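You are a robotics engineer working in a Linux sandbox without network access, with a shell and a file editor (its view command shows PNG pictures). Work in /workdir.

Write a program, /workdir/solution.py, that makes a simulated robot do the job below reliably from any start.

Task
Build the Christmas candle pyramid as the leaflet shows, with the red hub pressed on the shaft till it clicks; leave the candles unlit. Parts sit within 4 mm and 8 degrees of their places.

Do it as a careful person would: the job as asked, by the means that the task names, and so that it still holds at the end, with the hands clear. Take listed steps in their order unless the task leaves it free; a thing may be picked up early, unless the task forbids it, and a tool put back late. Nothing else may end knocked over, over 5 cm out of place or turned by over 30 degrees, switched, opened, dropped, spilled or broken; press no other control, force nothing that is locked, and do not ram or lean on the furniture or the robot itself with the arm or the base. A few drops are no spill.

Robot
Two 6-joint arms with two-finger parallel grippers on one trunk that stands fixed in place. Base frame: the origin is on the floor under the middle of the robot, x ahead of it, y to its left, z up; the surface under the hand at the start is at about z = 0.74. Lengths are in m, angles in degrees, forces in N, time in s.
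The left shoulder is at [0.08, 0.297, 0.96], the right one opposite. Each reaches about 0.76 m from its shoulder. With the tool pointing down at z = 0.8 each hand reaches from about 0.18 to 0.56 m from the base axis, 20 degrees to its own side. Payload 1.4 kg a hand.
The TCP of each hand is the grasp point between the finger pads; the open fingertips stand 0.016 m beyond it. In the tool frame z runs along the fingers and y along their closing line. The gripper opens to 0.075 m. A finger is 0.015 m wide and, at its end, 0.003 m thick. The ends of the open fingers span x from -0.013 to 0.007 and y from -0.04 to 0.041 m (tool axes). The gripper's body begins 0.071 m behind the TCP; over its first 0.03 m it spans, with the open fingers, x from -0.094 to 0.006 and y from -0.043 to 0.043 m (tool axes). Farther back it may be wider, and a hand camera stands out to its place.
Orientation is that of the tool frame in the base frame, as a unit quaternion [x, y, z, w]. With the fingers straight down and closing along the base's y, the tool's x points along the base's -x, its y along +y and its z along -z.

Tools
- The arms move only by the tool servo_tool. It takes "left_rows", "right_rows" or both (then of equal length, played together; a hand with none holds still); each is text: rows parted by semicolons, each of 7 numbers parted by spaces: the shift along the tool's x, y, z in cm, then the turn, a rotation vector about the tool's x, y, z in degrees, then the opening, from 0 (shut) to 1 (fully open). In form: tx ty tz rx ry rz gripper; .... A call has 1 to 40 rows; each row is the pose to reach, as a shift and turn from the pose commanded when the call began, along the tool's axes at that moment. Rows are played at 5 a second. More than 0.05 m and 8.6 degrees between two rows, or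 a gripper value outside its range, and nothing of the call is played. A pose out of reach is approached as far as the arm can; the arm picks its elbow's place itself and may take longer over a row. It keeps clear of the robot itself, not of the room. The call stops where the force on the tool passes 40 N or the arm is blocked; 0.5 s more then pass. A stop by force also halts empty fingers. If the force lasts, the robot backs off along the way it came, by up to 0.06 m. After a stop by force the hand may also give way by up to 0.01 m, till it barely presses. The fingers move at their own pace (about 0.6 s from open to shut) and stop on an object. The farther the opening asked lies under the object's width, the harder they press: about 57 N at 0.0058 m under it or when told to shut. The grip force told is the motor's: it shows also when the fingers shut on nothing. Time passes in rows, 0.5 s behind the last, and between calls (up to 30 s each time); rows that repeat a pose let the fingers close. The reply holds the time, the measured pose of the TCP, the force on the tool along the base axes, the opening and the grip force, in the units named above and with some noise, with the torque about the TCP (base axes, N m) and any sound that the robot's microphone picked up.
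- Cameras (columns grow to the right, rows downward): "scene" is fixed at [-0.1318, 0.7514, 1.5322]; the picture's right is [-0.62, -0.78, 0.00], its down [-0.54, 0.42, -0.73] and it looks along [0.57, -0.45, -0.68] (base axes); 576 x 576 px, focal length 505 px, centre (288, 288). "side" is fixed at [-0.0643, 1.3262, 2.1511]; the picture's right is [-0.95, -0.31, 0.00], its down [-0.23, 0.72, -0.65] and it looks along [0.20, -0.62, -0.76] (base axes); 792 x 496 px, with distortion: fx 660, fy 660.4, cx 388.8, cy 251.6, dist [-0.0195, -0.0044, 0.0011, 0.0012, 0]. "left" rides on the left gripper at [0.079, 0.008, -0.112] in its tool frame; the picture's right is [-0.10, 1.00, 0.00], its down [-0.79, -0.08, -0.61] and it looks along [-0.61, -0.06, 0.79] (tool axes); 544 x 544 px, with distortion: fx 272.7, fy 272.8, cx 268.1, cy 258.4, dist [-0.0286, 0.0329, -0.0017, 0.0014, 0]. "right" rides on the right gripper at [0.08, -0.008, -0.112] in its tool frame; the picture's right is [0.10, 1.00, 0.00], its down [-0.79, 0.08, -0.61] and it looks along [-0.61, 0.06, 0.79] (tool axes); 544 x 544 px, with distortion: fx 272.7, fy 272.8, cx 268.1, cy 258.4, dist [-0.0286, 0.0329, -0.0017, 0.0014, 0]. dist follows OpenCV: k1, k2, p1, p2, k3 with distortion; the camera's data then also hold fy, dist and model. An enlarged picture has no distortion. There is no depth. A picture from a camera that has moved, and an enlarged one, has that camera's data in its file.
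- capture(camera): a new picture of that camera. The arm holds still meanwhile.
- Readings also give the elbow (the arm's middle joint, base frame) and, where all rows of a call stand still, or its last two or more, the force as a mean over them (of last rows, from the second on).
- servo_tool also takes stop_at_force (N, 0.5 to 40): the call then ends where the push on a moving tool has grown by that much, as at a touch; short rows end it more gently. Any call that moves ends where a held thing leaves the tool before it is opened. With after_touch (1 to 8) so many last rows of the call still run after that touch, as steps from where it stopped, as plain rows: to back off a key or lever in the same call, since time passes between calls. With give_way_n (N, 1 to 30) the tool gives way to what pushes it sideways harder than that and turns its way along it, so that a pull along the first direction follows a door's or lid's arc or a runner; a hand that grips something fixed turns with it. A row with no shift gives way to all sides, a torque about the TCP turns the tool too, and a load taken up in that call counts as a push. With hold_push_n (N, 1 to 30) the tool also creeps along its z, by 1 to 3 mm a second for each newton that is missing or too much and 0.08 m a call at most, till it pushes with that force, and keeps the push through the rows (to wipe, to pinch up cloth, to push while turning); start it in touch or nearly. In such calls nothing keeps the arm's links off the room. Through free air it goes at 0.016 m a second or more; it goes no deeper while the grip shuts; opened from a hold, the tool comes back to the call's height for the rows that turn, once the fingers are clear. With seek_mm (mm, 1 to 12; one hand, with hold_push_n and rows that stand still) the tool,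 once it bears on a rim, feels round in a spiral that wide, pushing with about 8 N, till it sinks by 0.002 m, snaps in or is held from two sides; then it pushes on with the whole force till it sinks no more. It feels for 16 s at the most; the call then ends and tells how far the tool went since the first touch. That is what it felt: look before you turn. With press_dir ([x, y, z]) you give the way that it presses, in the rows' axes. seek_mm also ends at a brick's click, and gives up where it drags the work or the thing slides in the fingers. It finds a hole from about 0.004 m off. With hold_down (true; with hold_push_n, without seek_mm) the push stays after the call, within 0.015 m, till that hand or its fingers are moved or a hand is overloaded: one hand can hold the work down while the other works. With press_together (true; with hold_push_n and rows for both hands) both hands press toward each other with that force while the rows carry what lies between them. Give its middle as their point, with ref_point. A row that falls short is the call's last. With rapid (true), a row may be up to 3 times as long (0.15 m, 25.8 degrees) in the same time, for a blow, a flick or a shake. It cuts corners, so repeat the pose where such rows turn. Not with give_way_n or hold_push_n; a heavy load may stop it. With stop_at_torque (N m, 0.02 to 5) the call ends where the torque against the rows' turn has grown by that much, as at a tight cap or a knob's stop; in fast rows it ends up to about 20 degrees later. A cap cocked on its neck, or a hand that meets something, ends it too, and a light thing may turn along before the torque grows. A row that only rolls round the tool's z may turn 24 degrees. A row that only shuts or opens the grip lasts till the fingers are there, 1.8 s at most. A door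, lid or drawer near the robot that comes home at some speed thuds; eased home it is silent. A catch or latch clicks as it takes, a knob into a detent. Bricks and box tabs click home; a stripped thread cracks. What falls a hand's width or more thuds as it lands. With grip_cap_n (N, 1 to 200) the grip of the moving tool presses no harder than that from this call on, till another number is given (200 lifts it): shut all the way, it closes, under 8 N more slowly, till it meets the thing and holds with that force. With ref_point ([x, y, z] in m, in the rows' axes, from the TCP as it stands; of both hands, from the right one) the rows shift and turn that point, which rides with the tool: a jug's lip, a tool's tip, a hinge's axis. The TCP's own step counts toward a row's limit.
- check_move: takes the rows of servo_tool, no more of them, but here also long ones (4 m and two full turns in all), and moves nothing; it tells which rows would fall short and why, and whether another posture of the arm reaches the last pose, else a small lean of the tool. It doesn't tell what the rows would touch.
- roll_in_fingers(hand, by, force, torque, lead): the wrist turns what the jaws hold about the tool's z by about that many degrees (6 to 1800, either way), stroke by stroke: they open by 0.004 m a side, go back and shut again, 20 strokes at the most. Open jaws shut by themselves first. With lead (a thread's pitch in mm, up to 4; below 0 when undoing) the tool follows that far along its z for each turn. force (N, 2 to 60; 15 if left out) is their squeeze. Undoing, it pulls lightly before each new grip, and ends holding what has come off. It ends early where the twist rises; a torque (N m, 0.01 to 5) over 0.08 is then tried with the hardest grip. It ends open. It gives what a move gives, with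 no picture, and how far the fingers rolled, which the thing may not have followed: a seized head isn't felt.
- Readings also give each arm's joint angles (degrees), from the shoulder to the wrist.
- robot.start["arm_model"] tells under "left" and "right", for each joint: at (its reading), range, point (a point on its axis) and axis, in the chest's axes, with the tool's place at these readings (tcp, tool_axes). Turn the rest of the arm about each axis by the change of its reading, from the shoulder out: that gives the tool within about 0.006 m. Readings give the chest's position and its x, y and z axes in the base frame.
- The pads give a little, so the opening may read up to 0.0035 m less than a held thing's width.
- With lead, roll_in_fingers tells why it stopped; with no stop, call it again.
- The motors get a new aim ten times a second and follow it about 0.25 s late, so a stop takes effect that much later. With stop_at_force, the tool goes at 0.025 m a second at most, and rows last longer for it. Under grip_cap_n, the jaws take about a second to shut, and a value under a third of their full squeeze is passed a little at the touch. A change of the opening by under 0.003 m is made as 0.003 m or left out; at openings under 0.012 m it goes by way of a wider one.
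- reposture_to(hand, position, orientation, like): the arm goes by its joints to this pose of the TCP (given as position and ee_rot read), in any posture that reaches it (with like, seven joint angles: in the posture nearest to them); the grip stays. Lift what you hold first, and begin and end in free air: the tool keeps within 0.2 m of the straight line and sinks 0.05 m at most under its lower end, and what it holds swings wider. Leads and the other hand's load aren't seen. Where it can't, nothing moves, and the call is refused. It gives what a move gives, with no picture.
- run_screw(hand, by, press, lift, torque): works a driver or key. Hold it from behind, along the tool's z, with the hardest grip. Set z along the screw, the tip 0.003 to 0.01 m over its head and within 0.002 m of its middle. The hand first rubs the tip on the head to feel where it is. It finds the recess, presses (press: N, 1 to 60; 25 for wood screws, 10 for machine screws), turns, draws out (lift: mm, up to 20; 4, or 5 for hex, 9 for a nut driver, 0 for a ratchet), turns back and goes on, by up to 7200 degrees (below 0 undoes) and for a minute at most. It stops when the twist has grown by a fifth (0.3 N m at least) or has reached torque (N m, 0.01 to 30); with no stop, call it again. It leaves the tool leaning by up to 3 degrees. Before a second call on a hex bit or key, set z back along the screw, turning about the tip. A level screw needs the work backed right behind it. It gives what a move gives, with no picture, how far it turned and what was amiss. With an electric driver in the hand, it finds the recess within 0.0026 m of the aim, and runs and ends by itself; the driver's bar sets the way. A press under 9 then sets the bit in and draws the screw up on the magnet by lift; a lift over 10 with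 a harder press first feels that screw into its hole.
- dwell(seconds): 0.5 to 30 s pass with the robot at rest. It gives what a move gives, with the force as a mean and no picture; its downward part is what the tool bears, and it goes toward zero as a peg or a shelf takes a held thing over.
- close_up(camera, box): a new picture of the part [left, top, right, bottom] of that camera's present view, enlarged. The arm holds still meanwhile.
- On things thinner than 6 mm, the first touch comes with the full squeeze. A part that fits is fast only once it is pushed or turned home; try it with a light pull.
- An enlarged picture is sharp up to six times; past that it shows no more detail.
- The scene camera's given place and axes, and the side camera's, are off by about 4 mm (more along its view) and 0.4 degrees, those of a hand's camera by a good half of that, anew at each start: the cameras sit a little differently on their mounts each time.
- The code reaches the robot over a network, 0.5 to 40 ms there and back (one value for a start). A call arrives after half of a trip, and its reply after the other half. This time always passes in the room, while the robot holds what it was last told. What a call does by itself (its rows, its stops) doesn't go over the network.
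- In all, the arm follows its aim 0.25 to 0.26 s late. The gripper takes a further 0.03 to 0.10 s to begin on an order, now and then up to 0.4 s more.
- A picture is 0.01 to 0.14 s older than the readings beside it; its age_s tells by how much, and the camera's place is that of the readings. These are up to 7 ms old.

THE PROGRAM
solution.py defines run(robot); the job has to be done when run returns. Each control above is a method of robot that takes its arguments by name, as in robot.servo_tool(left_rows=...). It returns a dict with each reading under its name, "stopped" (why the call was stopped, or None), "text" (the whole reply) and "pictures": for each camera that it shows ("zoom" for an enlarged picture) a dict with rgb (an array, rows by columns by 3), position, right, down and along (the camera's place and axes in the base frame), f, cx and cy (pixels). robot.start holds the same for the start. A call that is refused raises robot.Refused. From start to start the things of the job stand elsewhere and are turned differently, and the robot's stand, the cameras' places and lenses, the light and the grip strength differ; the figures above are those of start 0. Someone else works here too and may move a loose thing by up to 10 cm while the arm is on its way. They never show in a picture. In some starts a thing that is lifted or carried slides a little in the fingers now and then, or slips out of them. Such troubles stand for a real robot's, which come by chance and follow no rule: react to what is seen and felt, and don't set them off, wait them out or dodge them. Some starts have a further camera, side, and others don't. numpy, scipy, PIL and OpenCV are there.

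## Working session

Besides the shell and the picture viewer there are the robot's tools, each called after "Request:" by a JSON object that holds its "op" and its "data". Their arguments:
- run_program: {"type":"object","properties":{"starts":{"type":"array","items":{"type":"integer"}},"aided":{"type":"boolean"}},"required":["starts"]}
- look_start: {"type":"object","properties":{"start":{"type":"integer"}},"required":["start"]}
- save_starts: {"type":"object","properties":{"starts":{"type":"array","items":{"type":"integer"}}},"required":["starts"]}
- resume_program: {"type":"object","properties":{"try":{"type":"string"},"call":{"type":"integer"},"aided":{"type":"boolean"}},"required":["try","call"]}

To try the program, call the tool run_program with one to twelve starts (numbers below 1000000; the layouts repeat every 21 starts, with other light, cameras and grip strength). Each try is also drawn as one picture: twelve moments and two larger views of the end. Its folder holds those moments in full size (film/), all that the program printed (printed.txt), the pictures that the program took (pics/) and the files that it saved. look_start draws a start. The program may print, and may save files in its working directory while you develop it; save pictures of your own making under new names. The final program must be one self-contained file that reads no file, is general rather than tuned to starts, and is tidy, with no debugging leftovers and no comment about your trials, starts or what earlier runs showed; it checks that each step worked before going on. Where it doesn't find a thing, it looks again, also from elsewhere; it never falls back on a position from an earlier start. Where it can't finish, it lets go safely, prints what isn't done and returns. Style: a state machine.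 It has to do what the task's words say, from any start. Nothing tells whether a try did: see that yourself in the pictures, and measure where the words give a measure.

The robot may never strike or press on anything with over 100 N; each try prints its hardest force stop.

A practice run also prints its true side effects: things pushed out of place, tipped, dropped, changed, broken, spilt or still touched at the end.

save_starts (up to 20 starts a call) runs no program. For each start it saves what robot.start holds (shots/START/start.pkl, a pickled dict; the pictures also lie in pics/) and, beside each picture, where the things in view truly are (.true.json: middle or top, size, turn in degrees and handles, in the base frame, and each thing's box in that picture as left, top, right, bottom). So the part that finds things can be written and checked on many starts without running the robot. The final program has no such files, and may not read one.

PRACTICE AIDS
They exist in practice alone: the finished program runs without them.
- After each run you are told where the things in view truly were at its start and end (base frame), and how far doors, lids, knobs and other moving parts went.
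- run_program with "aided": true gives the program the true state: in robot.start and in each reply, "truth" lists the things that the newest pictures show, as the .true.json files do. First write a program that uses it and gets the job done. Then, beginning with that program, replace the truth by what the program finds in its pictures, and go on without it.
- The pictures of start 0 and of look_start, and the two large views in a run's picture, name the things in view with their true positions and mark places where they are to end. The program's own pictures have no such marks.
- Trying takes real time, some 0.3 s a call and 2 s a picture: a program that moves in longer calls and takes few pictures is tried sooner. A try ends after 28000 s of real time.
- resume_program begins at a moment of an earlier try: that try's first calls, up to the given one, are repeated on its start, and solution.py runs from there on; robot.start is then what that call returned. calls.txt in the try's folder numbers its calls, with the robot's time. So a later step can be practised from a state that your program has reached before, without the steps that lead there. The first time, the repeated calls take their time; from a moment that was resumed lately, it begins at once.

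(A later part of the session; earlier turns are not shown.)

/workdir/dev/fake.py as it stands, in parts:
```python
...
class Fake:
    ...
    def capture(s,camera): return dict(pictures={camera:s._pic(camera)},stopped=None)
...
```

View /workdir/tmp/a.png

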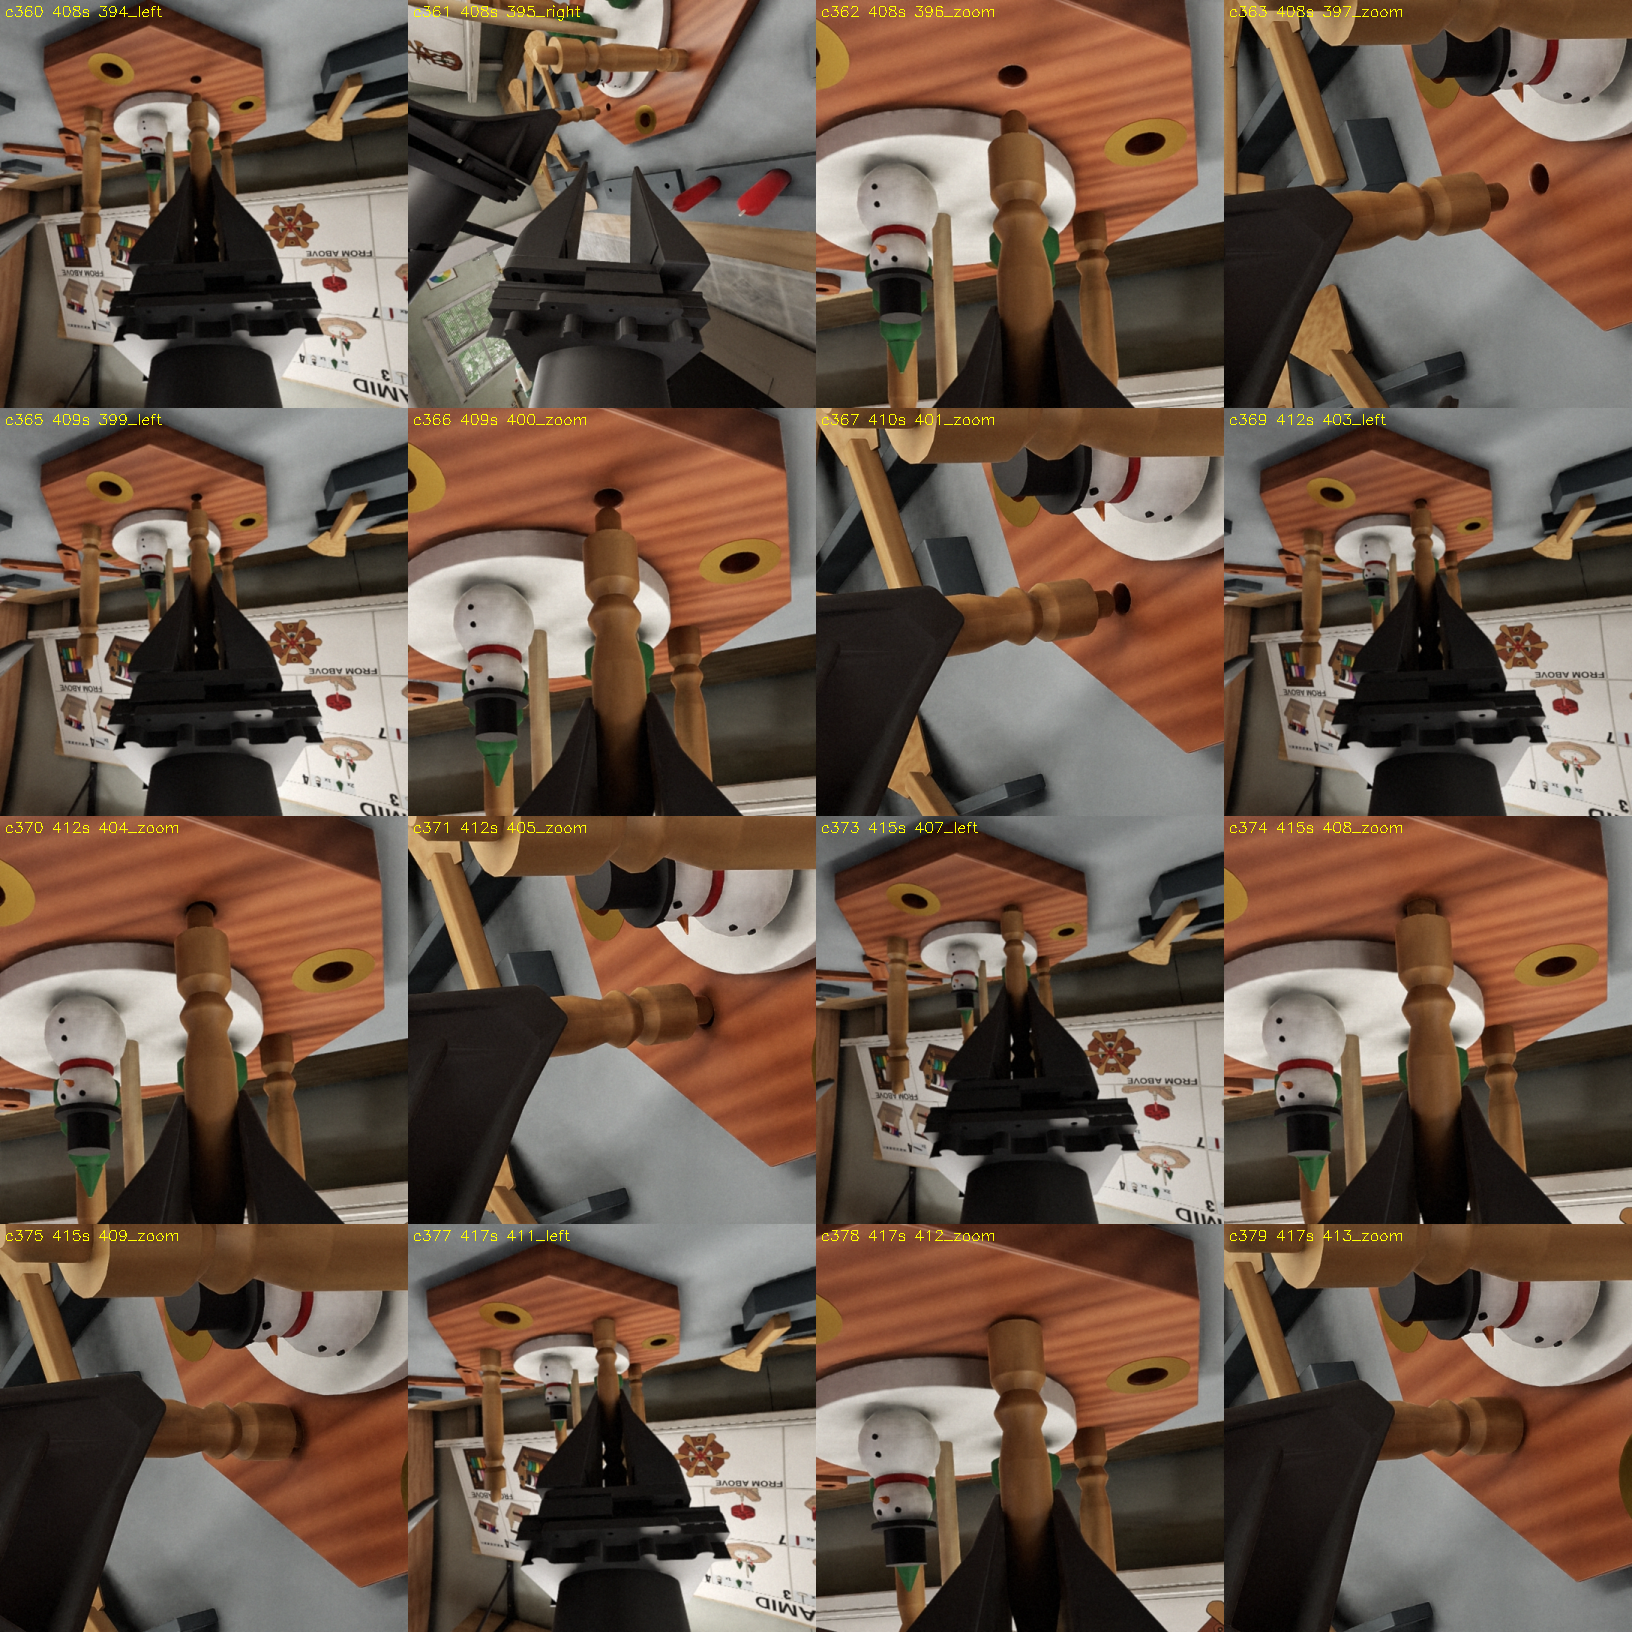

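```bash
cd /workdir; cat > solution.py <<'E'
def run(robot):
    print(robot.start['text']); print(robot.start['stopped'])
    for c in ('left', 'right', 'scene'):
        robot.capture(camera=c)
E
cat src/f_arm.py
```

```text
# ---------------------------------------------------------------------------------------------
# An arm. Its readings are off by some millimetres and degrees, so a Kalman filter learns from
# the hand camera where it stands, and each joint's offset, sag and play.
# ---------------------------------------------------------------------------------------------

FULL_OPENING = 75 * MM
KIT_GUESS = vec(0.53, 0.11, 0.749)
STAND, OFFSET, SAG, PLAY, STRAY, DRIFT = (slice(a, b) for a, b in
                                          ((0, 6), (6, 12), (12, 18), (18, 24), (24, 30), (30, 33)))
ARM_DOUBT = np.concatenate([vec(20, 20, 6) * MM, vec(0.6, 0.8, 2.5) * DEG, vec(0.5, 1.5, 1.5, 2.5, 2.5, 2.5) * DEG,
                            vec(0, 0.15, 0.2, 0.8, 1.0, 0.5) * DEG, vec(0.07, 0.02, 0.02, 0.04, 0.06, 0.06) * DEG,
                            vec(0.06, 0.05, 0.08, 0.12, 0.15, 0.15) * DEG, vec(0.6, 0.6, 0.6) * MM])
SLACK = vec(0.13, 0.1, 0.1, 0.1, 0.1, 0.1) * DEG
STIFFNESS = vec(120, 120, 120, 11, 11, 11)
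FRICTION_LAG = vec(0.03, 0.03, 0.1, 0.25, 0.18, 0.18) * DEG
LINK_RADII = vec(42, 45, 48, 42, 40, 40, 40, 46, 41) * MM
LINK_MARGINS = vec(9, 9, 15, 24, 24, 22, 15, 8, 8) * MM


class Blocked(Exception):
    """A move ended before its goal."""


class Stopped(Blocked):
    """The robot has ended a move, and has given both arms new aims that it doesn't tell."""


class Short(Stopped):
    """The robot has found a pose out of its reach."""


class NoWay(Blocked):
    """A move was not begun, as it would not have been safe."""


def link_balls(root, q):
    """Centres of the balls of LINK_RADII that cover the arm from its shoulder to its wrist."""
    points, axes, _ = arm_frames(root, q)
    shoulder, elbow, knuckle, wrist = (points[..., k, :] for k in (1, 2, 3, 4))
    fore = rz(q[..., 0]) @ ry(q[..., 1] + q[..., 2])
    return np.stack([(shoulder + elbow) / 2, (shoulder + 3 * elbow) / 4, elbow]
                    + [elbow + fore @ (FOREARM * (share, 0, 0.95)) for share in (0.2, 0.4, 0.6, 0.8)]
                    + [knuckle, wrist + axes[..., 4, :] * 0.068], -2)


class Arm:
    """news is the latest of the robot's replies. The place that it gives for the camera differs from
    that of the TCP by a warp of some millimetres; the first is nearer the truth, but rows go by the second.
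    Each time that the robot finds it too near the other arm, its shyness grows."""

    def __init__(self, robot, side, news):
        self.robot, self.side, self.news, self.warp = robot, side, news, np.zeros(3)
        self.root = vec(0.06, 0.3 if side == 'left' else -0.3, 0.96)
        self.anchor = pose(self.root - KIT_GUESS)
        self.state, self.covariance = np.zeros(len(ARM_DOUBT)), np.diag(ARM_DOUBT ** 2)
        self.state[PLAY][0] = SLACK[0]
        self.command = self.read_pose(robot.start)
        self.reading = arm_angles(self.root, self.command)[0]
        self.play, self.shyness = np.zeros(6), 0.0
        self.mount = inv(self.command) @ camera_pose(robot.start['pictures'][side])
        self.lens = robot.start['pictures'][side]
        self.hand = Frame(pose(), None, palm_shape())
        self.camera = Frame(self.mount, self.hand)
        self.stalk = Frame(pose(self.mount[:3, 3]), self.hand, camera_shape())
        self.fingers = [Frame(pose(), self.hand, finger_shape(sign)) for sign in (1, -1)]
        for frame in self.solids():
            frame.blur = 1.5 * MM
        self.grip, self.held, self.gain, self.strain, self.droop, self.clicks = 1.0, None, None, 0.0, np.zeros(3), 0
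        self.take_in(robot.start)

    def solids(self):
        return [self.hand, self.stalk] + self.fingers

    def load(self):
        return self.held and (self.held.shape, self.held.local)

    def read_pose(self, reply):
        return pose(reply[self.side + '_position'], Rotation.from_quat(reply[self.side + '_ee_rot']).as_matrix())

    # ----- from readings to the world and back

    def footing(self, state=None):
        state = self.state if state is None else state
        return shifted(nudged(self.anchor, state[STAND]), state[DRIFT])

    @property
    def stand(self):
        """The robot's base frame."""
        return self.footing() @ pose(-self.root)

    def errors(self, q, play, state):
        points, axes, T = arm_frames(np.zeros(3), q)
        weights = ((points[..., 2, :], 4, 1), (points[..., 3, :], 7, 2), (apply(T, (-0.035, 0, -0.11)), 9, 5))
        torque = sum((np.cross(at[..., None, :] - points, -EZ * weight) * axes).sum(-1) * (np.arange(6) <= last)
                     for at, weight, last in weights)
        return state[OFFSET] + state[STRAY] + state[SAG] * torque - state[PLAY] * play

    def true_pose(self, state):
        q = self.reading + self.errors(self.reading, self.play, state)
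        return self.footing(state) @ arm_frames(np.zeros(3), q)[2]

    def angles(self, T):
        """The true joint angles for hand poses, and the room that is left to the joints' limits."""
        q, room = arm_angles(np.zeros(3), inv(self.footing()) @ T)
        told = q - self.state[OFFSET]
        return q, np.minimum(room, np.minimum(told - JOINT_LOW, JOINT_HIGH - told).min(-1))

    def pose_at(self, q):
        return self.footing() @ arm_frames(np.zeros(3), q)[2]

    def balls_at(self, q):
        return apply(self.footing(), link_balls(np.zeros(3), q))

    @property
    def q(self):
        return self.angles(self.hand.T)[0]

    def moved_to(self, reading):
        step = reading - self.reading
        self.reading, self.play = reading, np.clip(self.play + step / SLACK, -1, 1)
        keep = np.ones(len(self.state))
        keep[STRAY] = np.exp(-np.abs(step) / (4 * DEG) - norm(step) / (40 * DEG))
        keep[DRIFT] = math.exp(-norm(step) / (25 * DEG))
        self.state = self.state * keep
        self.covariance = self.covariance * np.outer(keep, keep) + np.diag((1 - keep ** 2) * ARM_DOUBT ** 2)
        self.hand.local = self.true_pose(self.state)

    def take_in(self, reply):
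        self.news.update(reply)
        self.moved_to(arm_angles(self.root - self.warp, self.read_pose(reply))[0])
        self.width = reply[self.side + '_gripper_width']
        self.force = self.stand[:3, :3] @ reply[self.side + '_contact_force']
        for finger, sign in zip(self.fingers, (1, -1)):
            finger.local = pose((0, sign * self.width / 2, 0))

    def doubt(self):
        """The covariance of the hand's pose. Under strain the arm bends by more than it reads."""
        self.expected = self.true_pose(self.state)
        self.slopes = np.column_stack([gap(self.expected, self.true_pose(self.state + step)) / 1e-5
                                       for step in np.eye(len(self.state)) * 1e-5])
        self.before = self.slopes @ self.covariance @ self.slopes.T + spread(0.15, 0.03) + spread(3, 0.6) * self.strain ** 2
        return self.before

    def forget(self):
        """The tray is loose, and a knock may have shifted it."""
        self.covariance[STAND, STAND] += spread((4, 4, 0), (0, 0, 0.6))

    def learn(self, covariance):
        """Takes in a fit that began with doubt() and has left the hand with this covariance."""
        gain = self.covariance @ self.slopes.T @ np.linalg.inv(self.before)
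        self.state = self.state + gain @ gap(self.expected, self.hand.local)
        self.covariance = self.covariance - gain @ (self.before - covariance) @ gain.T

    # ----- moving

    def send(self, readings):
        """Plays poses, given as the joint readings that they should bring, in calls of 40 rows."""
        poses = arm_frames(self.root - self.warp, np.array(readings))[2]
        for first in range(0, len(poses), 40):
            part = poses[first:first + 40]
            steps = inv(self.command) @ part
            rows = np.column_stack([steps[:, :3, 3] * 100, rotvec(steps[:, :3, :3]) / DEG, np.full(len(steps), self.grip)])
            text = ';'.join(' '.join('%.4f' % value for value in row) for row in rows)
            reply = self.robot.servo_tool(**{self.side + '_rows': text})
            self.command = part[-1]
            self.take_in(reply)
            self.clicks += any(sound in str(reply.get('heard')) for sound in ('snap', 'click'))
            if reply.get('heard'): log('   SOUND', reply['heard'])  # dev
            if reply['stopped'] or 'out of reach' in reply['text']:
                self.command = self.read_pose(reply)
                self.shyness += 6 * MM * ('other arm' in reply['text'])
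                raise Stopped(reply['stopped']) if reply['stopped'] else Short('the arm has fallen short')

    def settle(self):
        """Gives the arm a known aim: the pose that it reads."""
        reply = self.robot.dwell(seconds=0.5)
        position, orientation, like = (list(map(float, reply[self.side + name])) for name in ('_position', '_ee_rot', '_joint angles'))
        with contextlib.suppress(self.robot.Refused):
            after = self.robot.reposture_to(hand=self.side, position=position, orientation=orientation, like=like)
            log('   settle', self.side, gap(self.command, self.read_pose(reply)) / vec(MM, MM, MM, DEG, DEG, DEG), gap(self.read_pose(reply), self.read_pose(after)) / vec(MM, MM, MM, DEG, DEG, DEG), after['time_s'] - reply['time_s'], after['stopped'])
            self.command = self.read_pose(reply)
            self.take_in(after)

    def aim(self):
        return arm_angles(self.root - self.warp, self.command)[0]

    def lead(self, q, force):
        """How far the joints have to be told beyond a posture for the hand to push with a force there."""
        points, axes, T = arm_frames(np.zeros(3), q)
        return (axes * np.cross(T[:3, 3] - points, self.footing()[:3, :3].T @ force)).sum(1) / STIFFNESS

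    def follow(self, waypoints, speeds, force=np.zeros(3)):
        """Goes through true joint angles, each at its speed in metres a row, leading the friction.
        No joint is told beyond its limit, as the robot would then change its aim without a word."""
        readings, last, play = [self.aim()], self.q, self.play
        for q, speed in zip(waypoints, np.broadcast_to(speeds, len(waypoints))):
            play = np.clip(play + (q - last) / SLACK, -1, 1)
            self.due = q - self.errors(q, play, self.state)
            goal = np.clip(self.due + FRICTION_LAG * play + self.lead(q, force), JOINT_LOW + 0.4 * DEG, JOINT_HIGH - 0.4 * DEG)
            start, last = readings[-1], q
            for count in range(1, 400):
                stretch = start + (goal - start) * np.linspace(0, 1, count + 1)[:, None]
                poses = arm_frames(self.root, stretch)[2]
                steps = inv(poses[:-1]) @ poses[1:]
                if max(norm(steps[:, :3, 3]).max() / speed, norm(rotvec(steps[:, :3, :3])).max() / (7.5 * DEG)) <= 1:
                    break
            readings += list(stretch[1:])
        self.send(readings[1:])

    def shortfall(self):
        """By its own readings, how far the hand has stopped from where it was last sent."""
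        now, due = self.pose_at(np.array([self.reading, self.due]))
        return due[:3, 3] - now[:3, 3]

    def reach(self, poses):
        """Joint angles for poses that lie no nearer to the joints' limits than is safe, or than the present one."""
        q, room = self.angles(np.array(poses))
        if room.min() < min(-0.03, self.angles(self.hand.T)[1] - 0.01):
            raise NoWay('out of reach')
        return q

    def line(self, T):
        """Joint angles along the straight way to a pose."""
        step = gap(self.hand.T, T)
        count = 1 + int(max(norm(step[:3]) / (20 * MM), norm(step[3:]) / (7 * DEG)))
        return self.reach([nudged(self.hand.T, step * (k + 1) / count) for k in range(count)])

    def glide(self, T, speed):
        self.follow(self.line(T), speed)

    def creep(self, poses, push=0.0):
        """Goes slowly through poses that lie close together, allowing for the droop, and pushes down."""
        self.follow(self.reach(shifted(np.array(poses), self.droop)), 4 * MM, -EZ * push)

    def hover(self, T):
        """Creeps to a pose in free air and learns how far the soft joints let the hand droop there."""
        for _ in range(3):
            self.creep(self.pose_at(self.line(T)))
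            miss = self.shortfall() - self.droop
            log('      hover', miss * 1000, 'droop', self.droop * 1000, 'warp', self.warp * 1000)
            self.droop = np.clip(self.droop + 0.4 * miss, -2.5 * MM, 2.5 * MM)
            if not 1.6 * MM < norm(miss * (1, 1, 0.6)) < 6 * MM:
                break

        self.grip = float(np.clip(opening / FULL_OPENING, 0, 1))
        self.send([self.aim()] * 2)

    # ----- pictures

    def snap(self, spot=None, radius=None):
        """A picture from the hand, or an enlarged one of what lies within radius of a spot."""
        if spot is None:
            picture = self.robot.capture(camera=self.side)['pictures'][self.side]
        else:
            whole = View(self.lens, self.camera)
            pixel, depth = whole.pixels(spot)
            half = int(np.clip(radius * whole.focal[0] / depth, whole.size[0] / 12 + 1, whole.size.min() / 2 - 1))
            left, top = (int(v) for v in np.clip(whole.distorted(pixel) - half, 0, whole.size - 2 * half))
            box = [left, top, left + 2 * half, top + 2 * half]
            picture = self.robot.close_up(camera=self.side, box=box)['pictures']['zoom']
        seen = camera_pose(picture) @ inv(self.mount)
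        self.warp = (seen - self.read_pose(self.news))[:3, 3]
        self.moved_to(arm_angles(self.root, seen)[0])
        return View(picture, self.camera, self.gain)
```

Request:
{"op": "resume_program", "data": {"try": "047_start242", "call": 380}}

```text
start 242: the program ran to its end; ended at 419 s after 3 calls; force stops 0; side effects: pyramid pillar is still touched; picture: runs/048_start242/film.png
truly, at the start (base frame, m): eight-sided pyramid base middle [0.518, 0.162, 0.758], turned -92.0 degrees; white turntable middle [0.553, -0.159, 0.84], turned -92.0 degrees; wooden snowman middle [0.358, 0.223, 0.781], turned -92.0 degrees; wooden fir tree middle [0.422, 0.276, 0.761], turned -106.0 degrees; wooden fir tree middle [0.357, 0.167, 0.785], turned -92.0 degrees; turned pillar middle [0.426, 0.027, 0.819], turned -92.0 degrees; turned pillar middle [0.424, -0.019, 0.819], turned -92.0 degrees; turned pillar middle [0.423, -0.065, 0.819], turned -92.0 degrees; turned pillar middle [0.421, -0.111, 0.819], turned -92.0 degrees; top cross middle [0.557, -0.032, 0.761], turned -92.0 degrees; fan paddle middle [0.442, 0.484, 0.771], turned -92.0 degrees; fan paddle middle [0.328, 0.402, 0.753], turned -159.0 degrees; fan paddle middle [0.449, 0.391, 0.768], turned -45.0 degrees; fan paddle middle [0.578, 0.48, 0.771], turned -92.0 degrees; fan paddle middle [0.6, 0.41, 0.764], turned -98.0 degrees; fan paddle middle [0.573, 0.33, 0.771], turned -92.0 degrees
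truly, at the end (base frame, m): eight-sided pyramid base middle [0.518, 0.162, 0.758], turned -92.0 degrees; white turntable middle [0.518, 0.162, 0.845], turned -94.0 degrees; wooden snowman middle [0.484, 0.164, 0.8], turned -92.0 degrees; wooden fir tree middle [0.534, 0.131, 0.804], turned -127.0 degrees; wooden fir tree middle [0.538, 0.191, 0.804], turned -63.0 degrees; turned pillar middle [0.569, 0.108, 0.824], turned -87.0 degrees; turned pillar middle [0.465, 0.112, 0.824], turned -70.0 degrees; turned pillar middle [0.572, 0.212, 0.824], turned -42.0 degrees; turned pillar middle [0.472, 0.214, 0.826], turned -62.0 degrees; top cross middle [0.557, -0.032, 0.761], turned -92.0 degrees; fan paddle middle [0.442, 0.484, 0.771], turned -92.0 degrees; fan paddle middle [0.328, 0.402, 0.753], turned -159.0 degrees; fan paddle middle [0.45, 0.391, 0.768], turned -44.0 degrees; fan paddle middle [0.578, 0.48, 0.771], turned -92.0 degrees; fan paddle middle [0.6, 0.41, 0.764], turned -99.0 degrees; fan paddle middle [0.573, 0.33, 0.771], turned -92.0 degrees
time_s: 418.6
left_position: [0.4693, 0.2149, 0.8299]
left_ee_rot: [0.14, 0.899, -0.051, 0.411]
left_contact_force: [-2.0, -0.4, 0.2]
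left_wrist_torque: [0.03, 0.03, -0.01]
left_gripper_width: 0.0139
left_grip_force: 58.6
left_joint angles: [10.7, 17.8, 0.0, 134.9, -21.6, 86.0, -5.2]
left_elbow: [0.159, 0.2811, 1.2111]
right_position: [0.3776, 0.1366, 0.8853]
right_ee_rot: [0.847, -0.275, 0.15, -0.43]
right_contact_force: [-1.1, -1.9, 1.1]
right_wrist_torque: [-0.01, 0.07, 0.02]
right_gripper_width: 0.0327
right_grip_force: 0.1
right_joint angles: [60.5, 30.6, 0.0, 113.0, -17.7, 96.3, -86.7]
right_elbow: [0.136, -0.1649, 1.1871]
left joints allow a turn about the tool's z of: [110.0, -120.0]
chest position: [-0.0, -0.0, 0.96]
chest axes: [[1.0, 0.0, 0.0], [0.0, 1.0, 0.0], [0.0, 0.0, 1.0]]
None
```

Request:
{"op": "resume_program", "data": {"try": "047_start242", "call": 381}}

```text
start 242: the program ran to its end; ended at 420 s after 3 calls; force stops 0; side effects: none; picture: runs/049_start242/film.png
truly, at the start (base frame, m): eight-sided pyramid base middle [0.518, 0.162, 0.758], turned -92.0 degrees; white turntable middle [0.553, -0.159, 0.84], turned -92.0 degrees; wooden snowman middle [0.358, 0.223, 0.781], turned -92.0 degrees; wooden fir tree middle [0.422, 0.276, 0.761], turned -106.0 degrees; wooden fir tree middle [0.357, 0.167, 0.785], turned -92.0 degrees; turned pillar middle [0.426, 0.027, 0.819], turned -92.0 degrees; turned pillar middle [0.424, -0.019, 0.819], turned -92.0 degrees; turned pillar middle [0.423, -0.065, 0.819], turned -92.0 degrees; turned pillar middle [0.421, -0.111, 0.819], turned -92.0 degrees; top cross middle [0.557, -0.032, 0.761], turned -92.0 degrees; fan paddle middle [0.442, 0.484, 0.771], turned -92.0 degrees; fan paddle middle [0.328, 0.402, 0.753], turned -159.0 degrees; fan paddle middle [0.449, 0.391, 0.768], turned -45.0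 degrees; fan paddle middle [0.578, 0.48, 0.771], turned -92.0 degrees; fan paddle middle [0.6, 0.41, 0.764], turned -98.0 degrees; fan paddle middle [0.573, 0.33, 0.771], turned -92.0 degrees
truly, at the end (base frame, m): eight-sided pyramid base middle [0.523, 0.16, 0.758], turned -91.0 degrees; white turntable middle [0.523, 0.159, 0.845], turned -93.0 degrees; wooden snowman middle [0.488, 0.161, 0.8], turned -91.0 degrees; wooden fir tree middle [0.539, 0.128, 0.805], turned -129.0 degrees; wooden fir tree middle [0.542, 0.189, 0.805], turned -63.0 degrees; turned pillar middle [0.656, 0.094, 0.784], turned -82.0 degrees; turned pillar middle [0.47, 0.11, 0.826], turned -47.0 degrees; turned pillar middle [0.568, 0.211, 0.826], turned -47.0 degrees; turned pillar middle [0.485, 0.205, 0.828], turned -47.0 degrees; top cross middle [0.557, -0.032, 0.761], turned -92.0 degrees; fan paddle middle [0.442, 0.484, 0.771], turned -92.0 degrees; fan paddle middle [0.328, 0.402, 0.753], turned -159.0 degrees; fan paddle middle [0.45, 0.391, 0.768], turned -44.0 degrees; fan paddle middle [0.578, 0.48, 0.771], turned -92.0 degrees; fan paddle middle [0.6, 0.41, 0.764], turned -99.0 degrees; fan paddle middle [0.573, 0.33, 0.771], turned -92.0 degrees
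time_s: 419.7
left_position: [0.4698, 0.2152, 0.8302]
left_ee_rot: [0.14, 0.899, -0.052, 0.412]
left_contact_force: [-3.1, -0.5, 0.2]
left_mean force: [-2.65, 0.37, 0.98]
left_wrist_torque: [0.04, -0.01, 0.04]
left_gripper_width: 0.025
left_grip_force: 0.1
left_joint angles: [10.6, 17.8, 0.0, 134.9, -21.6, 85.9, -5.2]
left_elbow: [0.159, 0.2812, 1.2111]
right_position: [0.3777, 0.1362, 0.8852]
right_ee_rot: [0.847, -0.275, 0.15, -0.43]
right_contact_force: [-0.8, -1.4, 1.4]
right_mean force: [-0.69, -1.47, 1.18]
right_wrist_torque: [0.01, 0.06, 0.0]
right_gripper_width: 0.0327
right_grip_force: 0.0
right_joint angles: [60.5, 30.7, 0.0, 113.0, -17.7, 96.3, -86.7]
right_elbow: [0.1359, -0.1651, 1.1869]
left joints allow a turn about the tool's z of: [110.0, -120.0]
chest position: [-0.0, -0.0, 0.96]
chest axes: [[1.0, 0.0, 0.0], [0.0, 1.0, 0.0], [0.0, 0.0, 1.0]]
None
```

```bash
cd /workdir; cp dev/old/sol047.py solution.py; cat src/h_world.py
```

```text
# ---------------------------------------------------------------------------------------------
# The parts: how each may be held, and what is known of where it is.
# ---------------------------------------------------------------------------------------------

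SPIN = 10 * DEG
EMPTY, THIN = 0.3 * MM, 5 * MM
SIGHT = ry(-16 * DEG) @ EZ
FINGERS = vec((0, -10, 10), (0, 10, 10), (-15, 0, -25)) * MM
TILTS = np.concatenate([np.arange(-165, 0, 15), np.arange(0, 60, 6), np.arange(60, 181, 15)]) * DEG
HOLDERS = {'turntable': [(45, -319, 1)], 'cross': [(45, -192, 0)],
           'pillar': [(-88, -138 - 46 * k, 2) for k in range(4)], 'candle': [(-162, -55 - 48 * k, 0) for k in range(4)],
           'paddle': [(x, y, 7.5) for x in (-140, -4) for y in (170, 245, 320)]}
WHOLE_KIT = vec(-0.33, -0.41), vec(0.14, 0.48)
STATIONS = {'left': [((-0.05, 0.03), (0, 0), 0), ((-0.19, 0.12), (0, 0.2), -0.6), ((-0.18, 0.32), (0, -0.1), 0.6),
                     ((0.02, 0.28), (0.2, 0), 0), ((-0.08, 0.2), (0.5, 0), 0), ((-0.2, 0.25), (0, 0.5), -1.2),
                     ((-0.19, -0.05), (0, -0.2), 0)],
            'right': [((-0.19, -0.3), (0, 0), 0), ((-0.17, -0.1), (0, 0), 0.6), ((0, -0.12), (0.3, 0), 0),
                      ((0, -0.3), (0.2, 0), -0.6), ((-0.14, -0.22), (0.4, 0.3), 0)]}


class Kind:
    """count: how many the kit has. rolls: the turns about x at which it may rest.
    period: the turn about z that leaves it as good as before. A hold is a spot, its width, how far it lies beyond
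    the TCP, a turn of the closing line about x, and how much less it is liked than the best. In mm and degrees."""

    def __init__(self, name, shape, count, rolls, period, holds):
        self.name, self.shape, self.count, self.holds = name, shape, count, holds
        self.rolls, self.period = vec(*rolls) * DEG, period * DEG
        self.tries = 80 if name in ('snowman', 'turntable', 'paddle') else 12 * count + 12
        self.round = self.period < 1.5 * SPIN
        self.spins = pose(rotation=rz(np.arange(1 if shape.flat else 36) * SPIN))
        self.likes = self.spins[::round(self.period / SPIN)]

    def by_blade(self, width):
        return self.shape.flat & (np.greater(width, 18 * MM) | np.less(width, THIN))

    def goes_in(self, width):
        """A paddle that is held by its blade can't be pushed in, and the cross, held by an arm, would jam."""
        return ~self.by_blade(width) & ((self.name != 'cross') | np.greater(width, 23.5 * MM))

    def squared(self, G, width):
        """What becomes of grasps once the pads have turned a paddle's stem square to them."""
        askew = wrap(np.arctan2(G[..., 2, 1], G[..., 1, 1]), math.pi / 2) * (self.shape.flat & ~self.by_blade(width))
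        return turned(G, rx(-askew), EZ * STEM_HEIGHT)

    def prepare(self, arm):
        """Lists the poses of the hand, in the part's frame, in which only the pads meet the part."""
        grasps = list(rim_grasps() if self.name == 'base' else arm_grasps() if self.name == 'cross' else ())
        for (spot, width, depth, roll, cost), tilt in itertools.product(self.holds, TILTS):
            for flip in (0, math.pi) if self.shape.flat else (0,):
                axes = rx(roll * DEG) @ tool_axes(0, tilt, flip)
                G = self.spins @ pose(vec(*spot) * MM - axes @ vec(1.5 if depth > 10 else 0.2 * depth - 4.3, 0, depth) * MM, axes)
                points = apply(inv(G[:9:2]), self.shape.skin)
                if min(hand_distance(arm, points, (width + extra) * MM).min() for extra in (4, 12)) > 0.5 * MM:
                    glare = 2 * self.shape.mirrors(apply(G[0], arm.camera.local[:3, 3]))
                    grasps.append((G, np.full(len(G), width * MM), np.full(len(G), (cost + glare) * MM)))
        self.grasps, self.widths, self.costs = (np.concatenate(column) for column in zip(*grasps))
        self.square = np.abs(self.grasps[:, 1, 1] * self.grasps[:, 2, 1]) * self.shape.flat < 0.01


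def rim_grasps():
    """The base is held by its rim, a corner of one finger dipped into a candle's hole, the hand tilted clear of the cross."""
    for side, lean, tilt in itertools.product((1, -1), (18, 26, 34), (0, 9, 12)):
        axes = rx(-side * tilt * DEG) @ tool_axes(0, lean * DEG)
        G = pose(rotation=rz(np.arange(4) * math.pi / 2)) @ pose((vec(-1.8, side * 85, 13.8) - axes @ vec(6, -side * 13.4, 14.5)) * MM, axes)
        yield G, np.full(4, 8 * MM), np.full(4, (abs(lean - 26) / 12 + tilt ** 2 / 60 + 3 * (lean < 2 * tilt)) * MM)


def arm_grasps():
    """The cross is picked up by one of its arms when it lies upside down."""
    for radius, heading in itertools.product((40, 58), (0, math.pi)):
        axes = rx(math.pi) @ tool_axes(heading, np.arange(-24, 57, 10) * DEG)
        G = pose(rotation=rz(np.arange(0.5, 4)[:, None] * math.pi / 2)) @ pose((vec(radius, 0, 4.5) - axes @ vec(-2.7, 0, 8)) * MM, axes)
        yield G.reshape(-1, 4, 4), np.full(36, 21.4 * MM), np.full(36, 4 * MM)


def make_kinds():
    def along(*holds):
        return [((0, 0, z), width, depth, 0, cost) for z, width, depth, cost in holds]

    stem = [((x, 0, STEM_HEIGHT / MM), 10.3 + 2.2 * abs(askew), depth, roll + 15 * askew, cost + 1.5 * abs(askew))
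            for x, depth, cost in ((22, 7, 0), (36, 7, 1), (8, 11, 3), (20, 11, 1), (33, 11, 2), (46, 11, 2.5))
            for roll in (0, 90) for askew in (0, 1, -1)]
    edges = [((97, 0, STEM_HEIGHT / MM), 43.4, 11, 30.5 + askew, 6 + abs(askew) / 10) for askew in (0, 10, -10)]
    faces = [(rx(30.5 * DEG) @ (94, y, 0) + EZ * STEM_HEIGHT / MM, 2.5, 7, 120.5, 5) for y in (14, -14)]
    return {kind.name: kind for kind in (
        Kind('base', base_shape(), 1, [0], 90, []),
        Kind('candle', candle_shape(), 4, [0, 12, 90], 10, along((56, 14, 6, 0), (38, 14, 8, 0.5), (22, 14, 6, 1), (30, 14, 10.5, 3))),
        Kind('pillar', pillar_shape(), 4, [0, 12, 90], 10, along((119, 16, 5, 0), (68, 15, 6, 0), (17, 16, 5, 1), (68, 15, 10.5, 3.5))),
        Kind('tree', tree_shape(), 2, [0, 103], 10, along((34, 24, 9, 0.5), (20, 30, 7, 0), (47, 18, 10, 2.5))),
        Kind('hub', hub_shape(), 1, [0, 0, 90, 140], 60, along((31, 16, 6, 0), (32, 16, 9, 0.5), (11, 57.8, 7, 3))),
        Kind('cross', cross_shape(), 1, [0, 12, 170], 90, along((18, 27.4, 9, 0), (20, 27.4, 9, 0.5), (21, 27.4, 10, 1))),
        Kind('turntable', turntable_shape(), 1, [0, 0, 12, 109], 10,
             along((140, 8, 3, 0), (100, 8, 3, 0), (65, 8, 3, 0), (170, 5, 6, 3))),
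        Kind('snowman', snowman_shape(), 1, [0, 94], 360, along((44, 22, 7, 0), (19, 28, 7, 1))),
        Kind('paddle', paddle_shape(), 6, np.arange(5, 360, 15), 360, stem + edges + faces))}


class Thing(Frame):
    """A part. Its covariance is in its parent's axes. For the snowman, facing gathers what tells its spin.
    The hub is fast once it has clicked. Misses are the grasps that have failed to take it,
    dead ends those from which it couldn't be passed on."""

    def __init__(self, kind):
        super().__init__(pose(), None, kind.shape)
        self.kind, self.seat, self.known, self.fast, self.failures = kind, None, False, False, 0
        self.covariance, self.facing, self.misses, self.dead_ends = spread(1.5, 1.5), np.zeros(len(SPINS)), [], []

    def attach(self, parent, covariance):
        super().attach(parent)
        self.covariance = covariance

    def unseat(self):
        self.attach(None, spread(1.5, 1.5))
        self.seat = None

    def promise(self, *others):
        """For each of the kind's grasps a factor, low for those that are like one of the misses or the others."""
        fingers = apply(self.kind.grasps, FINGERS)
        return np.prod([np.clip(norm(fingers - apply(G, FINGERS)).max(1) / (20 * MM), 0.3, 1) for G in (*self.misses, *others)], 0)

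    def lose(self):
        self.unseat()
        self.known, self.facing = False, 0 * self.facing


class Seat:
    """A place of the leaflet, in the frame of the part that carries it, how far a part sinks into it,
    how much of that it may be short when it is let go, and how far above the mouth its way down begins."""

    def __init__(self, carrier, local, depth, slack=1.5, rise=15):
        self.carrier, self.local, self.depth, self.slack, self.rise = carrier, local, depth * MM, slack * MM, rise * MM

    @property
    def T(self):
        return self.carrier.T @ self.local

    def goal(self, thing):
        """The thing's pose in the seat that needs the least turn from its present one."""
        yaw, period = yaw_of(inv(self.T) @ thing.T), thing.kind.period
        return self.T @ pose(rotation=rz(yaw if thing.kind.round else round(yaw / period) * period))

    def hidden(self, eyes):
        """From which of some places, in the seat's frame, its carrier hides its mouth."""
        return self.carrier.shape.hides(apply(self.local, EZ * (self.depth + 4 * MM)), apply(self.local, eyes), MM)

    def miss(self, thing):
        return gap(thing.T, self.goal(thing))

    def takes(self, thing, leeway=1.0):
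        """Whether the thing sits in the seat, well within what the leaflet allows."""
        miss = self.miss(thing) / leeway
        return norm(miss[:2]) < 3 * MM and abs(miss[2]) < self.slack + 1.2 * MM and norm(miss[3:]) < 6.5 * DEG


class World:
    def __init__(self, robot):
        self.kinds = make_kinds()
        self.tray = Frame(pose(), None, tray_shape())
        news = {}
        self.arms = [Arm(robot, side, news) for side in ('left', 'right')]
        self.parts = [Thing(kind) for kind in self.kinds.values() for _ in range(kind.count)]
        self.unseen = Frame(pose(), None, Shape(grain=12).box(-120, 130, -390, 0, 180, 185).done())
        self.rng = np.random.default_rng(0)
        for kind in self.kinds.values():
            kind.prepare(self.arms[0])

    @property
    def things(self):
        return [part for part in self.parts if part.known]

    def named(self, name):
        return [part for part in self.parts if part.kind.name == name]

    def other(self, arm):
        return self.arms[arm is self.arms[0]]

    def holder(self, thing):
        return next((arm for arm in self.arms if arm.held is thing), None)

    def riders(self, carrier):
        return [thing for thing in self.things if carrier in thing.chain()]

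    def hands(self):
        return [solid for arm in self.arms for solid in arm.solids()]

    def loads(self):
        return [arm.held for arm in self.arms if arm.held]

    def solids(self):
        return [self.tray] + self.things + self.hands()

    def space(self, arm, skip=(), alone=False):
        """Till the tall turntable has been found, the hands stay above it wherever it may be."""
        skip = list(skip) + self.riders(arm.hand) + (self.riders(self.other(arm).hand) if alone else [])
        return Space(arm, [self.tray] + [thing for thing in self.things if thing not in skip]
                     + [self.unseen] * (not self.things), None if alone else self.other(arm))

    # ----- looking

    def match(self, arms, views, loose, reaches):
        """Fits the hands by the tray, and the loose things (each with how far it may have moved) with them.
        Nothing is changed till the fit is accepted."""
        free = {arm.hand: arm.doubt() for arm in arms} | {thing: thing.covariance + noise for thing, noise in loose.items()}
        before = [frame.local for frame in free]
        fit = Fit(views, [self.tray] + list(loose), self.solids(), free, reaches)
        fit.arms, fit.views, fit.poses = arms, views, [frame.local for frame in free]
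        for frame, local in zip(free, before):
            frame.local = local
        return fit

    def accept(self, fit):
        for frame, local in zip(fit.free, fit.poses):
            frame.local = local
        for arm in fit.arms:
            arm.learn(fit.spread(arm.hand))
        for thing in fit.free[len(fit.arms):]:
            thing.covariance = fit.spread(thing)

    def look(self, arms, spot, radius, reaches):
        """A whole and an enlarged picture from each arm. Returns them and whether they showed where the hands are."""
        fit = self.match(arms, [arm.snap() for arm in arms] + [arm.snap(spot, radius) for arm in arms], {}, reaches)
        sure = fit.support()[0] > 0.42
        if sure:
            self.accept(fit)
        return fit.views, sure

    def locate(self, arm, least):
        """Finds the tray, with at least so much support, in one picture without a close guess. Returns whether it did."""
        view, best = arm.snap(), (least, None)
        view.gain = None
        Fit([view], arm.fingers, arm.solids(), {arm.camera: spread(2.5, 0.2)}, (6, 3, 1.5))
        arm.stalk.local = pose(arm.camera.local[:3, 3])
        for camera in camera_guesses(view, [self.tray]):
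            arm.hand.local = camera @ inv(arm.camera.local)
            share, count = Fit([view], [self.tray], self.solids(), {arm.hand: spread(15, 2)}, (12, 12, 8, 5, 2.5)).support()
            if count > 150 and share > best[0]:
                best = share, arm.hand.local
        found = best[1]
        if found is not None:
            arm.anchor = shifted(arm.anchor, (found - arm.true_pose(arm.state))[:3, 3] * (1, 1, 0))
            arm.doubt()
            arm.hand.local = found
            arm.learn(spread(3, 0.5))
            arm.gain = view.balance(self.tray)
            self.accept(self.match([arm], [view], {}, (5, 2.5, 1.5)))
        arm.moved_to(arm.reading)
        return found is not None

    def find_tray(self, arm):
        self.park(self.other(arm))
        for k, (x, y) in enumerate(itertools.product((-0.13, -0.19, -0.07), (0, -0.07, 0.07))):
            self.travel(arm, self.vantage(arm, vec(x, y + (0.08 if arm.side == 'left' else -0.15), 0), 0.42, vec(0.3, 0, -1)))
            if self.locate(arm, 0.6 - 0.017 * k):
                return
        raise Blocked('the tray is not in sight')

    def tour(self, arm, stations, distance):
        """Views from above each station: a spot, the slant of the sight and the hand's spin."""
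        views = []
        self.park(self.other(arm))
        self.other(arm).settle()
        for spot, slant, spin in stations:
            with contextlib.suppress(NoWay):
                self.travel(arm, self.vantage(arm, vec(*spot, 0), distance, vec(*slant, -1), spin))
                taken, sure = self.look([arm], vec(*spot, 0), distance / 2, (14, 7, 3.5, 1.5))
                views += [view.keep(self.hands() + self.loads()) for view in taken if sure]
        return views

    def confirm(self, thing, T, views, unseen, least=0.55):
        """Whether the views show the thing at about this pose, which it then takes. Where they hardly show
        that place at all, the answer is unseen."""
        frame = Frame(T, None, thing.shape)
        solids = [self.tray] + [other for other in self.things if other is not thing]
        refine(frame, best_views(views, frame, 6), solids, 2, (6, 4, 3), not thing.known)
        share, count = frame.seen
        log('   confirm', thing.kind.name, '%.2f/%d' % frame.seen, gap(T, frame.T) / vec(MM, MM, MM, DEG, DEG, DEG))
        if count < 50:
            return unseen
        if share > least:
            self.adopt(thing, frame.T, thing.parent)
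        return share > least

    def find_turn(self, rotor, hub, views):
        """The rotor spins at a touch. Finds its turn, and that of the hub on it, by all that rides on them."""
        riders, views = self.riders(rotor), best_views(views, rotor, 4)
        free = {part: spread(0.3, (0.1, 0.1, 5)) for part in (rotor, hub) if part in riders}
        start = [part.local for part in free]
        best = 0, start
        for k in range(36):
            for part, local in zip(free, start):
                part.local = local @ pose(rotation=rz(k * SPIN * (part is rotor)))
            fit = Fit(views, riders, [self.tray] + self.things, free, (9, 4, 2.5))
            share = np.mean([share for share, count in map(fit.support, riders) if count > 20] or [0]) + 0.05 * (k == 0)
            best = max(best, (share, [part.local for part in free]), key=operator.itemgetter(0))
            if k == 0 and share > 0.75:
                break
        for part, local in zip(free, best[1]):
            part.local = local
        log('   rotor', '%.2f' % best[0], [round(yaw_of(inv(a) @ b) / DEG, 1) for a, b in zip(start, best[1])])

    def find(self, views, low, high):
        """Looks in a box for the parts that aren't known, first in the tray's holders."""
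        hints = [(self.kinds[name], pose(vec(*spot) * MM)) for name in HOLDERS for spot in HOLDERS[name]]
        evidence = Evidence([view for view in views if view.dist is not None], low, high)
        for thing in self.things:
            evidence.explain(thing)
        for kind in self.kinds.values():
            missing = [part for part in self.named(kind.name) if not part.known]
            if missing:
                solids = [thing for thing in self.things if not any(part in thing.chain() for part in missing)]
                guesses = [(1, T) for hint, T in hints if hint is kind] + evidence.guesses(kind.shape, kind.rolls, self.rng)
                for part, frame in zip(missing, detect(kind, len(missing), views, guesses, [self.tray] + solids)):
                    self.adopt(part, frame.T)
                    evidence.explain(part)
                    log('   found', kind.name, '%.2f' % frame.share, part.T[:3, 3] * 1000, 'tilt %.0f yaw %.0f' % (math.acos(min(1, part.T[2, 2])) / DEG, yaw_of(part.T) / DEG))

    def adopt(self, part, T, parent=None):
        """Of the poses that look alike, takes the one nearest to the last. The base lies flat on the tray."""
        likes = T @ pose(rotation=rz(np.arange(part.shape.symmetry) * 2 * math.pi / part.shape.symmetry))
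        T = min(likes, key=lambda like: norm(gap(part.T, like)[3:]))
        part.known, part.parent, part.local = True, None, T
        part.attach(parent, spread(1.5, 1.5))
        if not part.kind.holds:
            part.local, part.covariance = pose(T[:3, 3] * (1, 1, 0), rz(yaw_of(T))), spread((1.5, 1.5, 0.1), (0.05, 0.05, 1))

    # ----- going places

    def travel(self, arm, q, opening=None):
        """Takes the arm, with what it holds, to a posture by a free way."""
        space, width = self.space(arm), max(arm.width, opening or 0)
        log('   travel', arm.side, 'room %.2f' % arm.angles(arm.pose_at(q))[1], 'clear', space.clearance([arm.q, q], width, arm.load()) * 1000)
        if arm.angles(arm.pose_at(q))[1] < -0.03 or space.clearance(q, width, arm.load()) < -6 * MM:
            raise NoWay('no room at the end of the way')
        way = space.way(arm.q, q, width, arm.load())
        if way is None:
            raise NoWay('no free way')
        if opening is not None:
            arm.grip = opening / FULL_OPENING
        arm.droop = np.zeros(3)
        arm.follow([q for q in way for _ in range(2)][:-1], 30 * MM)

    def first_free(self, arm, q, margin, wish=None):
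        space = self.space(arm)
        for some in np.array_split(q, 1 + len(q) // 12):
            for posture in some[space.clearance(some, arm.width, arm.load()) > margin]:
                if wish is None or wish(posture):
                    return posture
        raise NoWay('no free place for the hand')

    def park(self, arm):
        """Takes the arm out of the other's way."""
        side = np.sign(arm.root[1])
        q, room = arm.angles(arm.stand @ pose([(0.24, side * y, z) for z in (1.02, 1.06) for y in (0.38, 0.33, 0.28, 0.24, 0.2)],
                                              tool_axes(0, 8 * DEG)))
        q = q[room > 0]
        q = q[np.minimum(self.space(arm).clearance(q, arm.width, arm.load()), 15 * MM).argmax()]
        if np.abs(q - arm.q).max() > 10 * DEG:
            self.travel(arm, q)

    def outlooks(self, arm, spot, distance):
        """Postures in which the hand's camera sees a spot above the fingers, their sights, spins and costs."""
        bearing = math.atan2(*(spot - arm.footing()[:3, 3])[1::-1])
        headings, leans, spins, stretch = (grid.ravel() for grid in np.meshgrid(
            bearing + np.arange(-60, 61, 20) * DEG, np.arange(-20, 71, 10) * DEG, np.arange(-90, 91, 30) * DEG, (1, 1.25, 1.6)))
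        axes = tool_axes(headings, leans, spins)
        sight = axes @ SIGHT
        q, room = arm.angles(pose(spot - sight * distance * stretch[:, None] - axes @ arm.camera.local[:3, 3], axes))
        cost = stretch + 0.1 * np.abs(q[:, 4]) + 0.02 / np.maximum(room, 1e-3)
        return [column[room > 0.05] for column in (q, sight, spins, cost)]

    def vantage(self, arm, spot, distance, toward=-EZ, spin=0.0, wish=None):
        """A free posture from which the hand's camera sees a spot, looking about that way."""
        q, sight, spins, cost = self.outlooks(arm, spot, distance)
        order = np.argsort(cost + norm(sight - unit(toward)) + 0.2 * np.abs(spins - spin))
        return self.first_free(arm, q[order[:300]], 15 * MM, wish)

    def clear_view(self, arm, points, skip, most):
        """A test of whether less than a share of some points is hidden from the camera in a posture."""
        other = self.other(arm)
        solids, balls = [solid for solid in self.things + other.solids() if solid not in skip], other.balls_at(other.q)

        def test(posture):
            eye = apply(arm.pose_at(posture), arm.camera.local[:3, 3])
            rays = eye + (points - eye) * np.linspace(0, 1, 20)[:, None, None]
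            hidden = (norm(rays[..., None, :] - balls) < LINK_RADII).any((0, 2))
            for solid in solids:
                back = inv(solid.T)
                hidden |= solid.shape.hides(apply(back, eye), apply(back, points), 0.5 * MM)
            return hidden.mean() < most

        return test

    def go_to_see(self, thing, toward):
        """Brings the free hand that can best look that way at a thing there, and returns its arm."""
        spot, distance = thing.middle, max(0.2, 2.6 * thing.shape.radius)

        def cost(arm):
            _, sight, _, costs = self.outlooks(arm, spot, distance)
            return (costs + norm(sight - unit(toward))).min(initial=9)

        arm = min((arm for arm in self.arms if not arm.held), key=cost)
        if not self.other(arm).held:
            self.park(self.other(arm))
        points = (spot + apply(thing.T, thing.shape.corners)) / 2
        try:
            q = self.vantage(arm, spot, distance, toward, wish=self.clear_view(arm, points, [thing], 0.25))
        except NoWay:
            q = self.vantage(arm, spot, distance, toward)
        self.travel(arm, q)
        return arm

    def watch(self, worker, points, skip, afresh=False):
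        """Brings the other hand's camera to see some points across the worker's line of sight and, if afresh,
        across its own present one. Returns the arms that see."""
        arm, spot = self.other(worker), points.mean(0)
        q, sight, spins, cost = self.outlooks(arm, spot, 0.27)
        blind, stale = (sight @ unit(spot - eye.camera.T[:3, 3]) for eye in (worker, arm))
        cost = 0.6 * cost + 2 * blind ** 2 + 3 * afresh * stale ** 4 + np.abs(sight[:, 2] + 0.6) + 0.05 * np.abs(spins)
        q = q[np.argsort(cost)[:400]]
        for most in (0.25, 0.4, 0.7):
            with contextlib.suppress(NoWay):
                self.travel(arm, self.first_free(arm, q, 16 * MM, self.clear_view(arm, points, skip, most)))
                return [worker, arm]
        return [worker]
```

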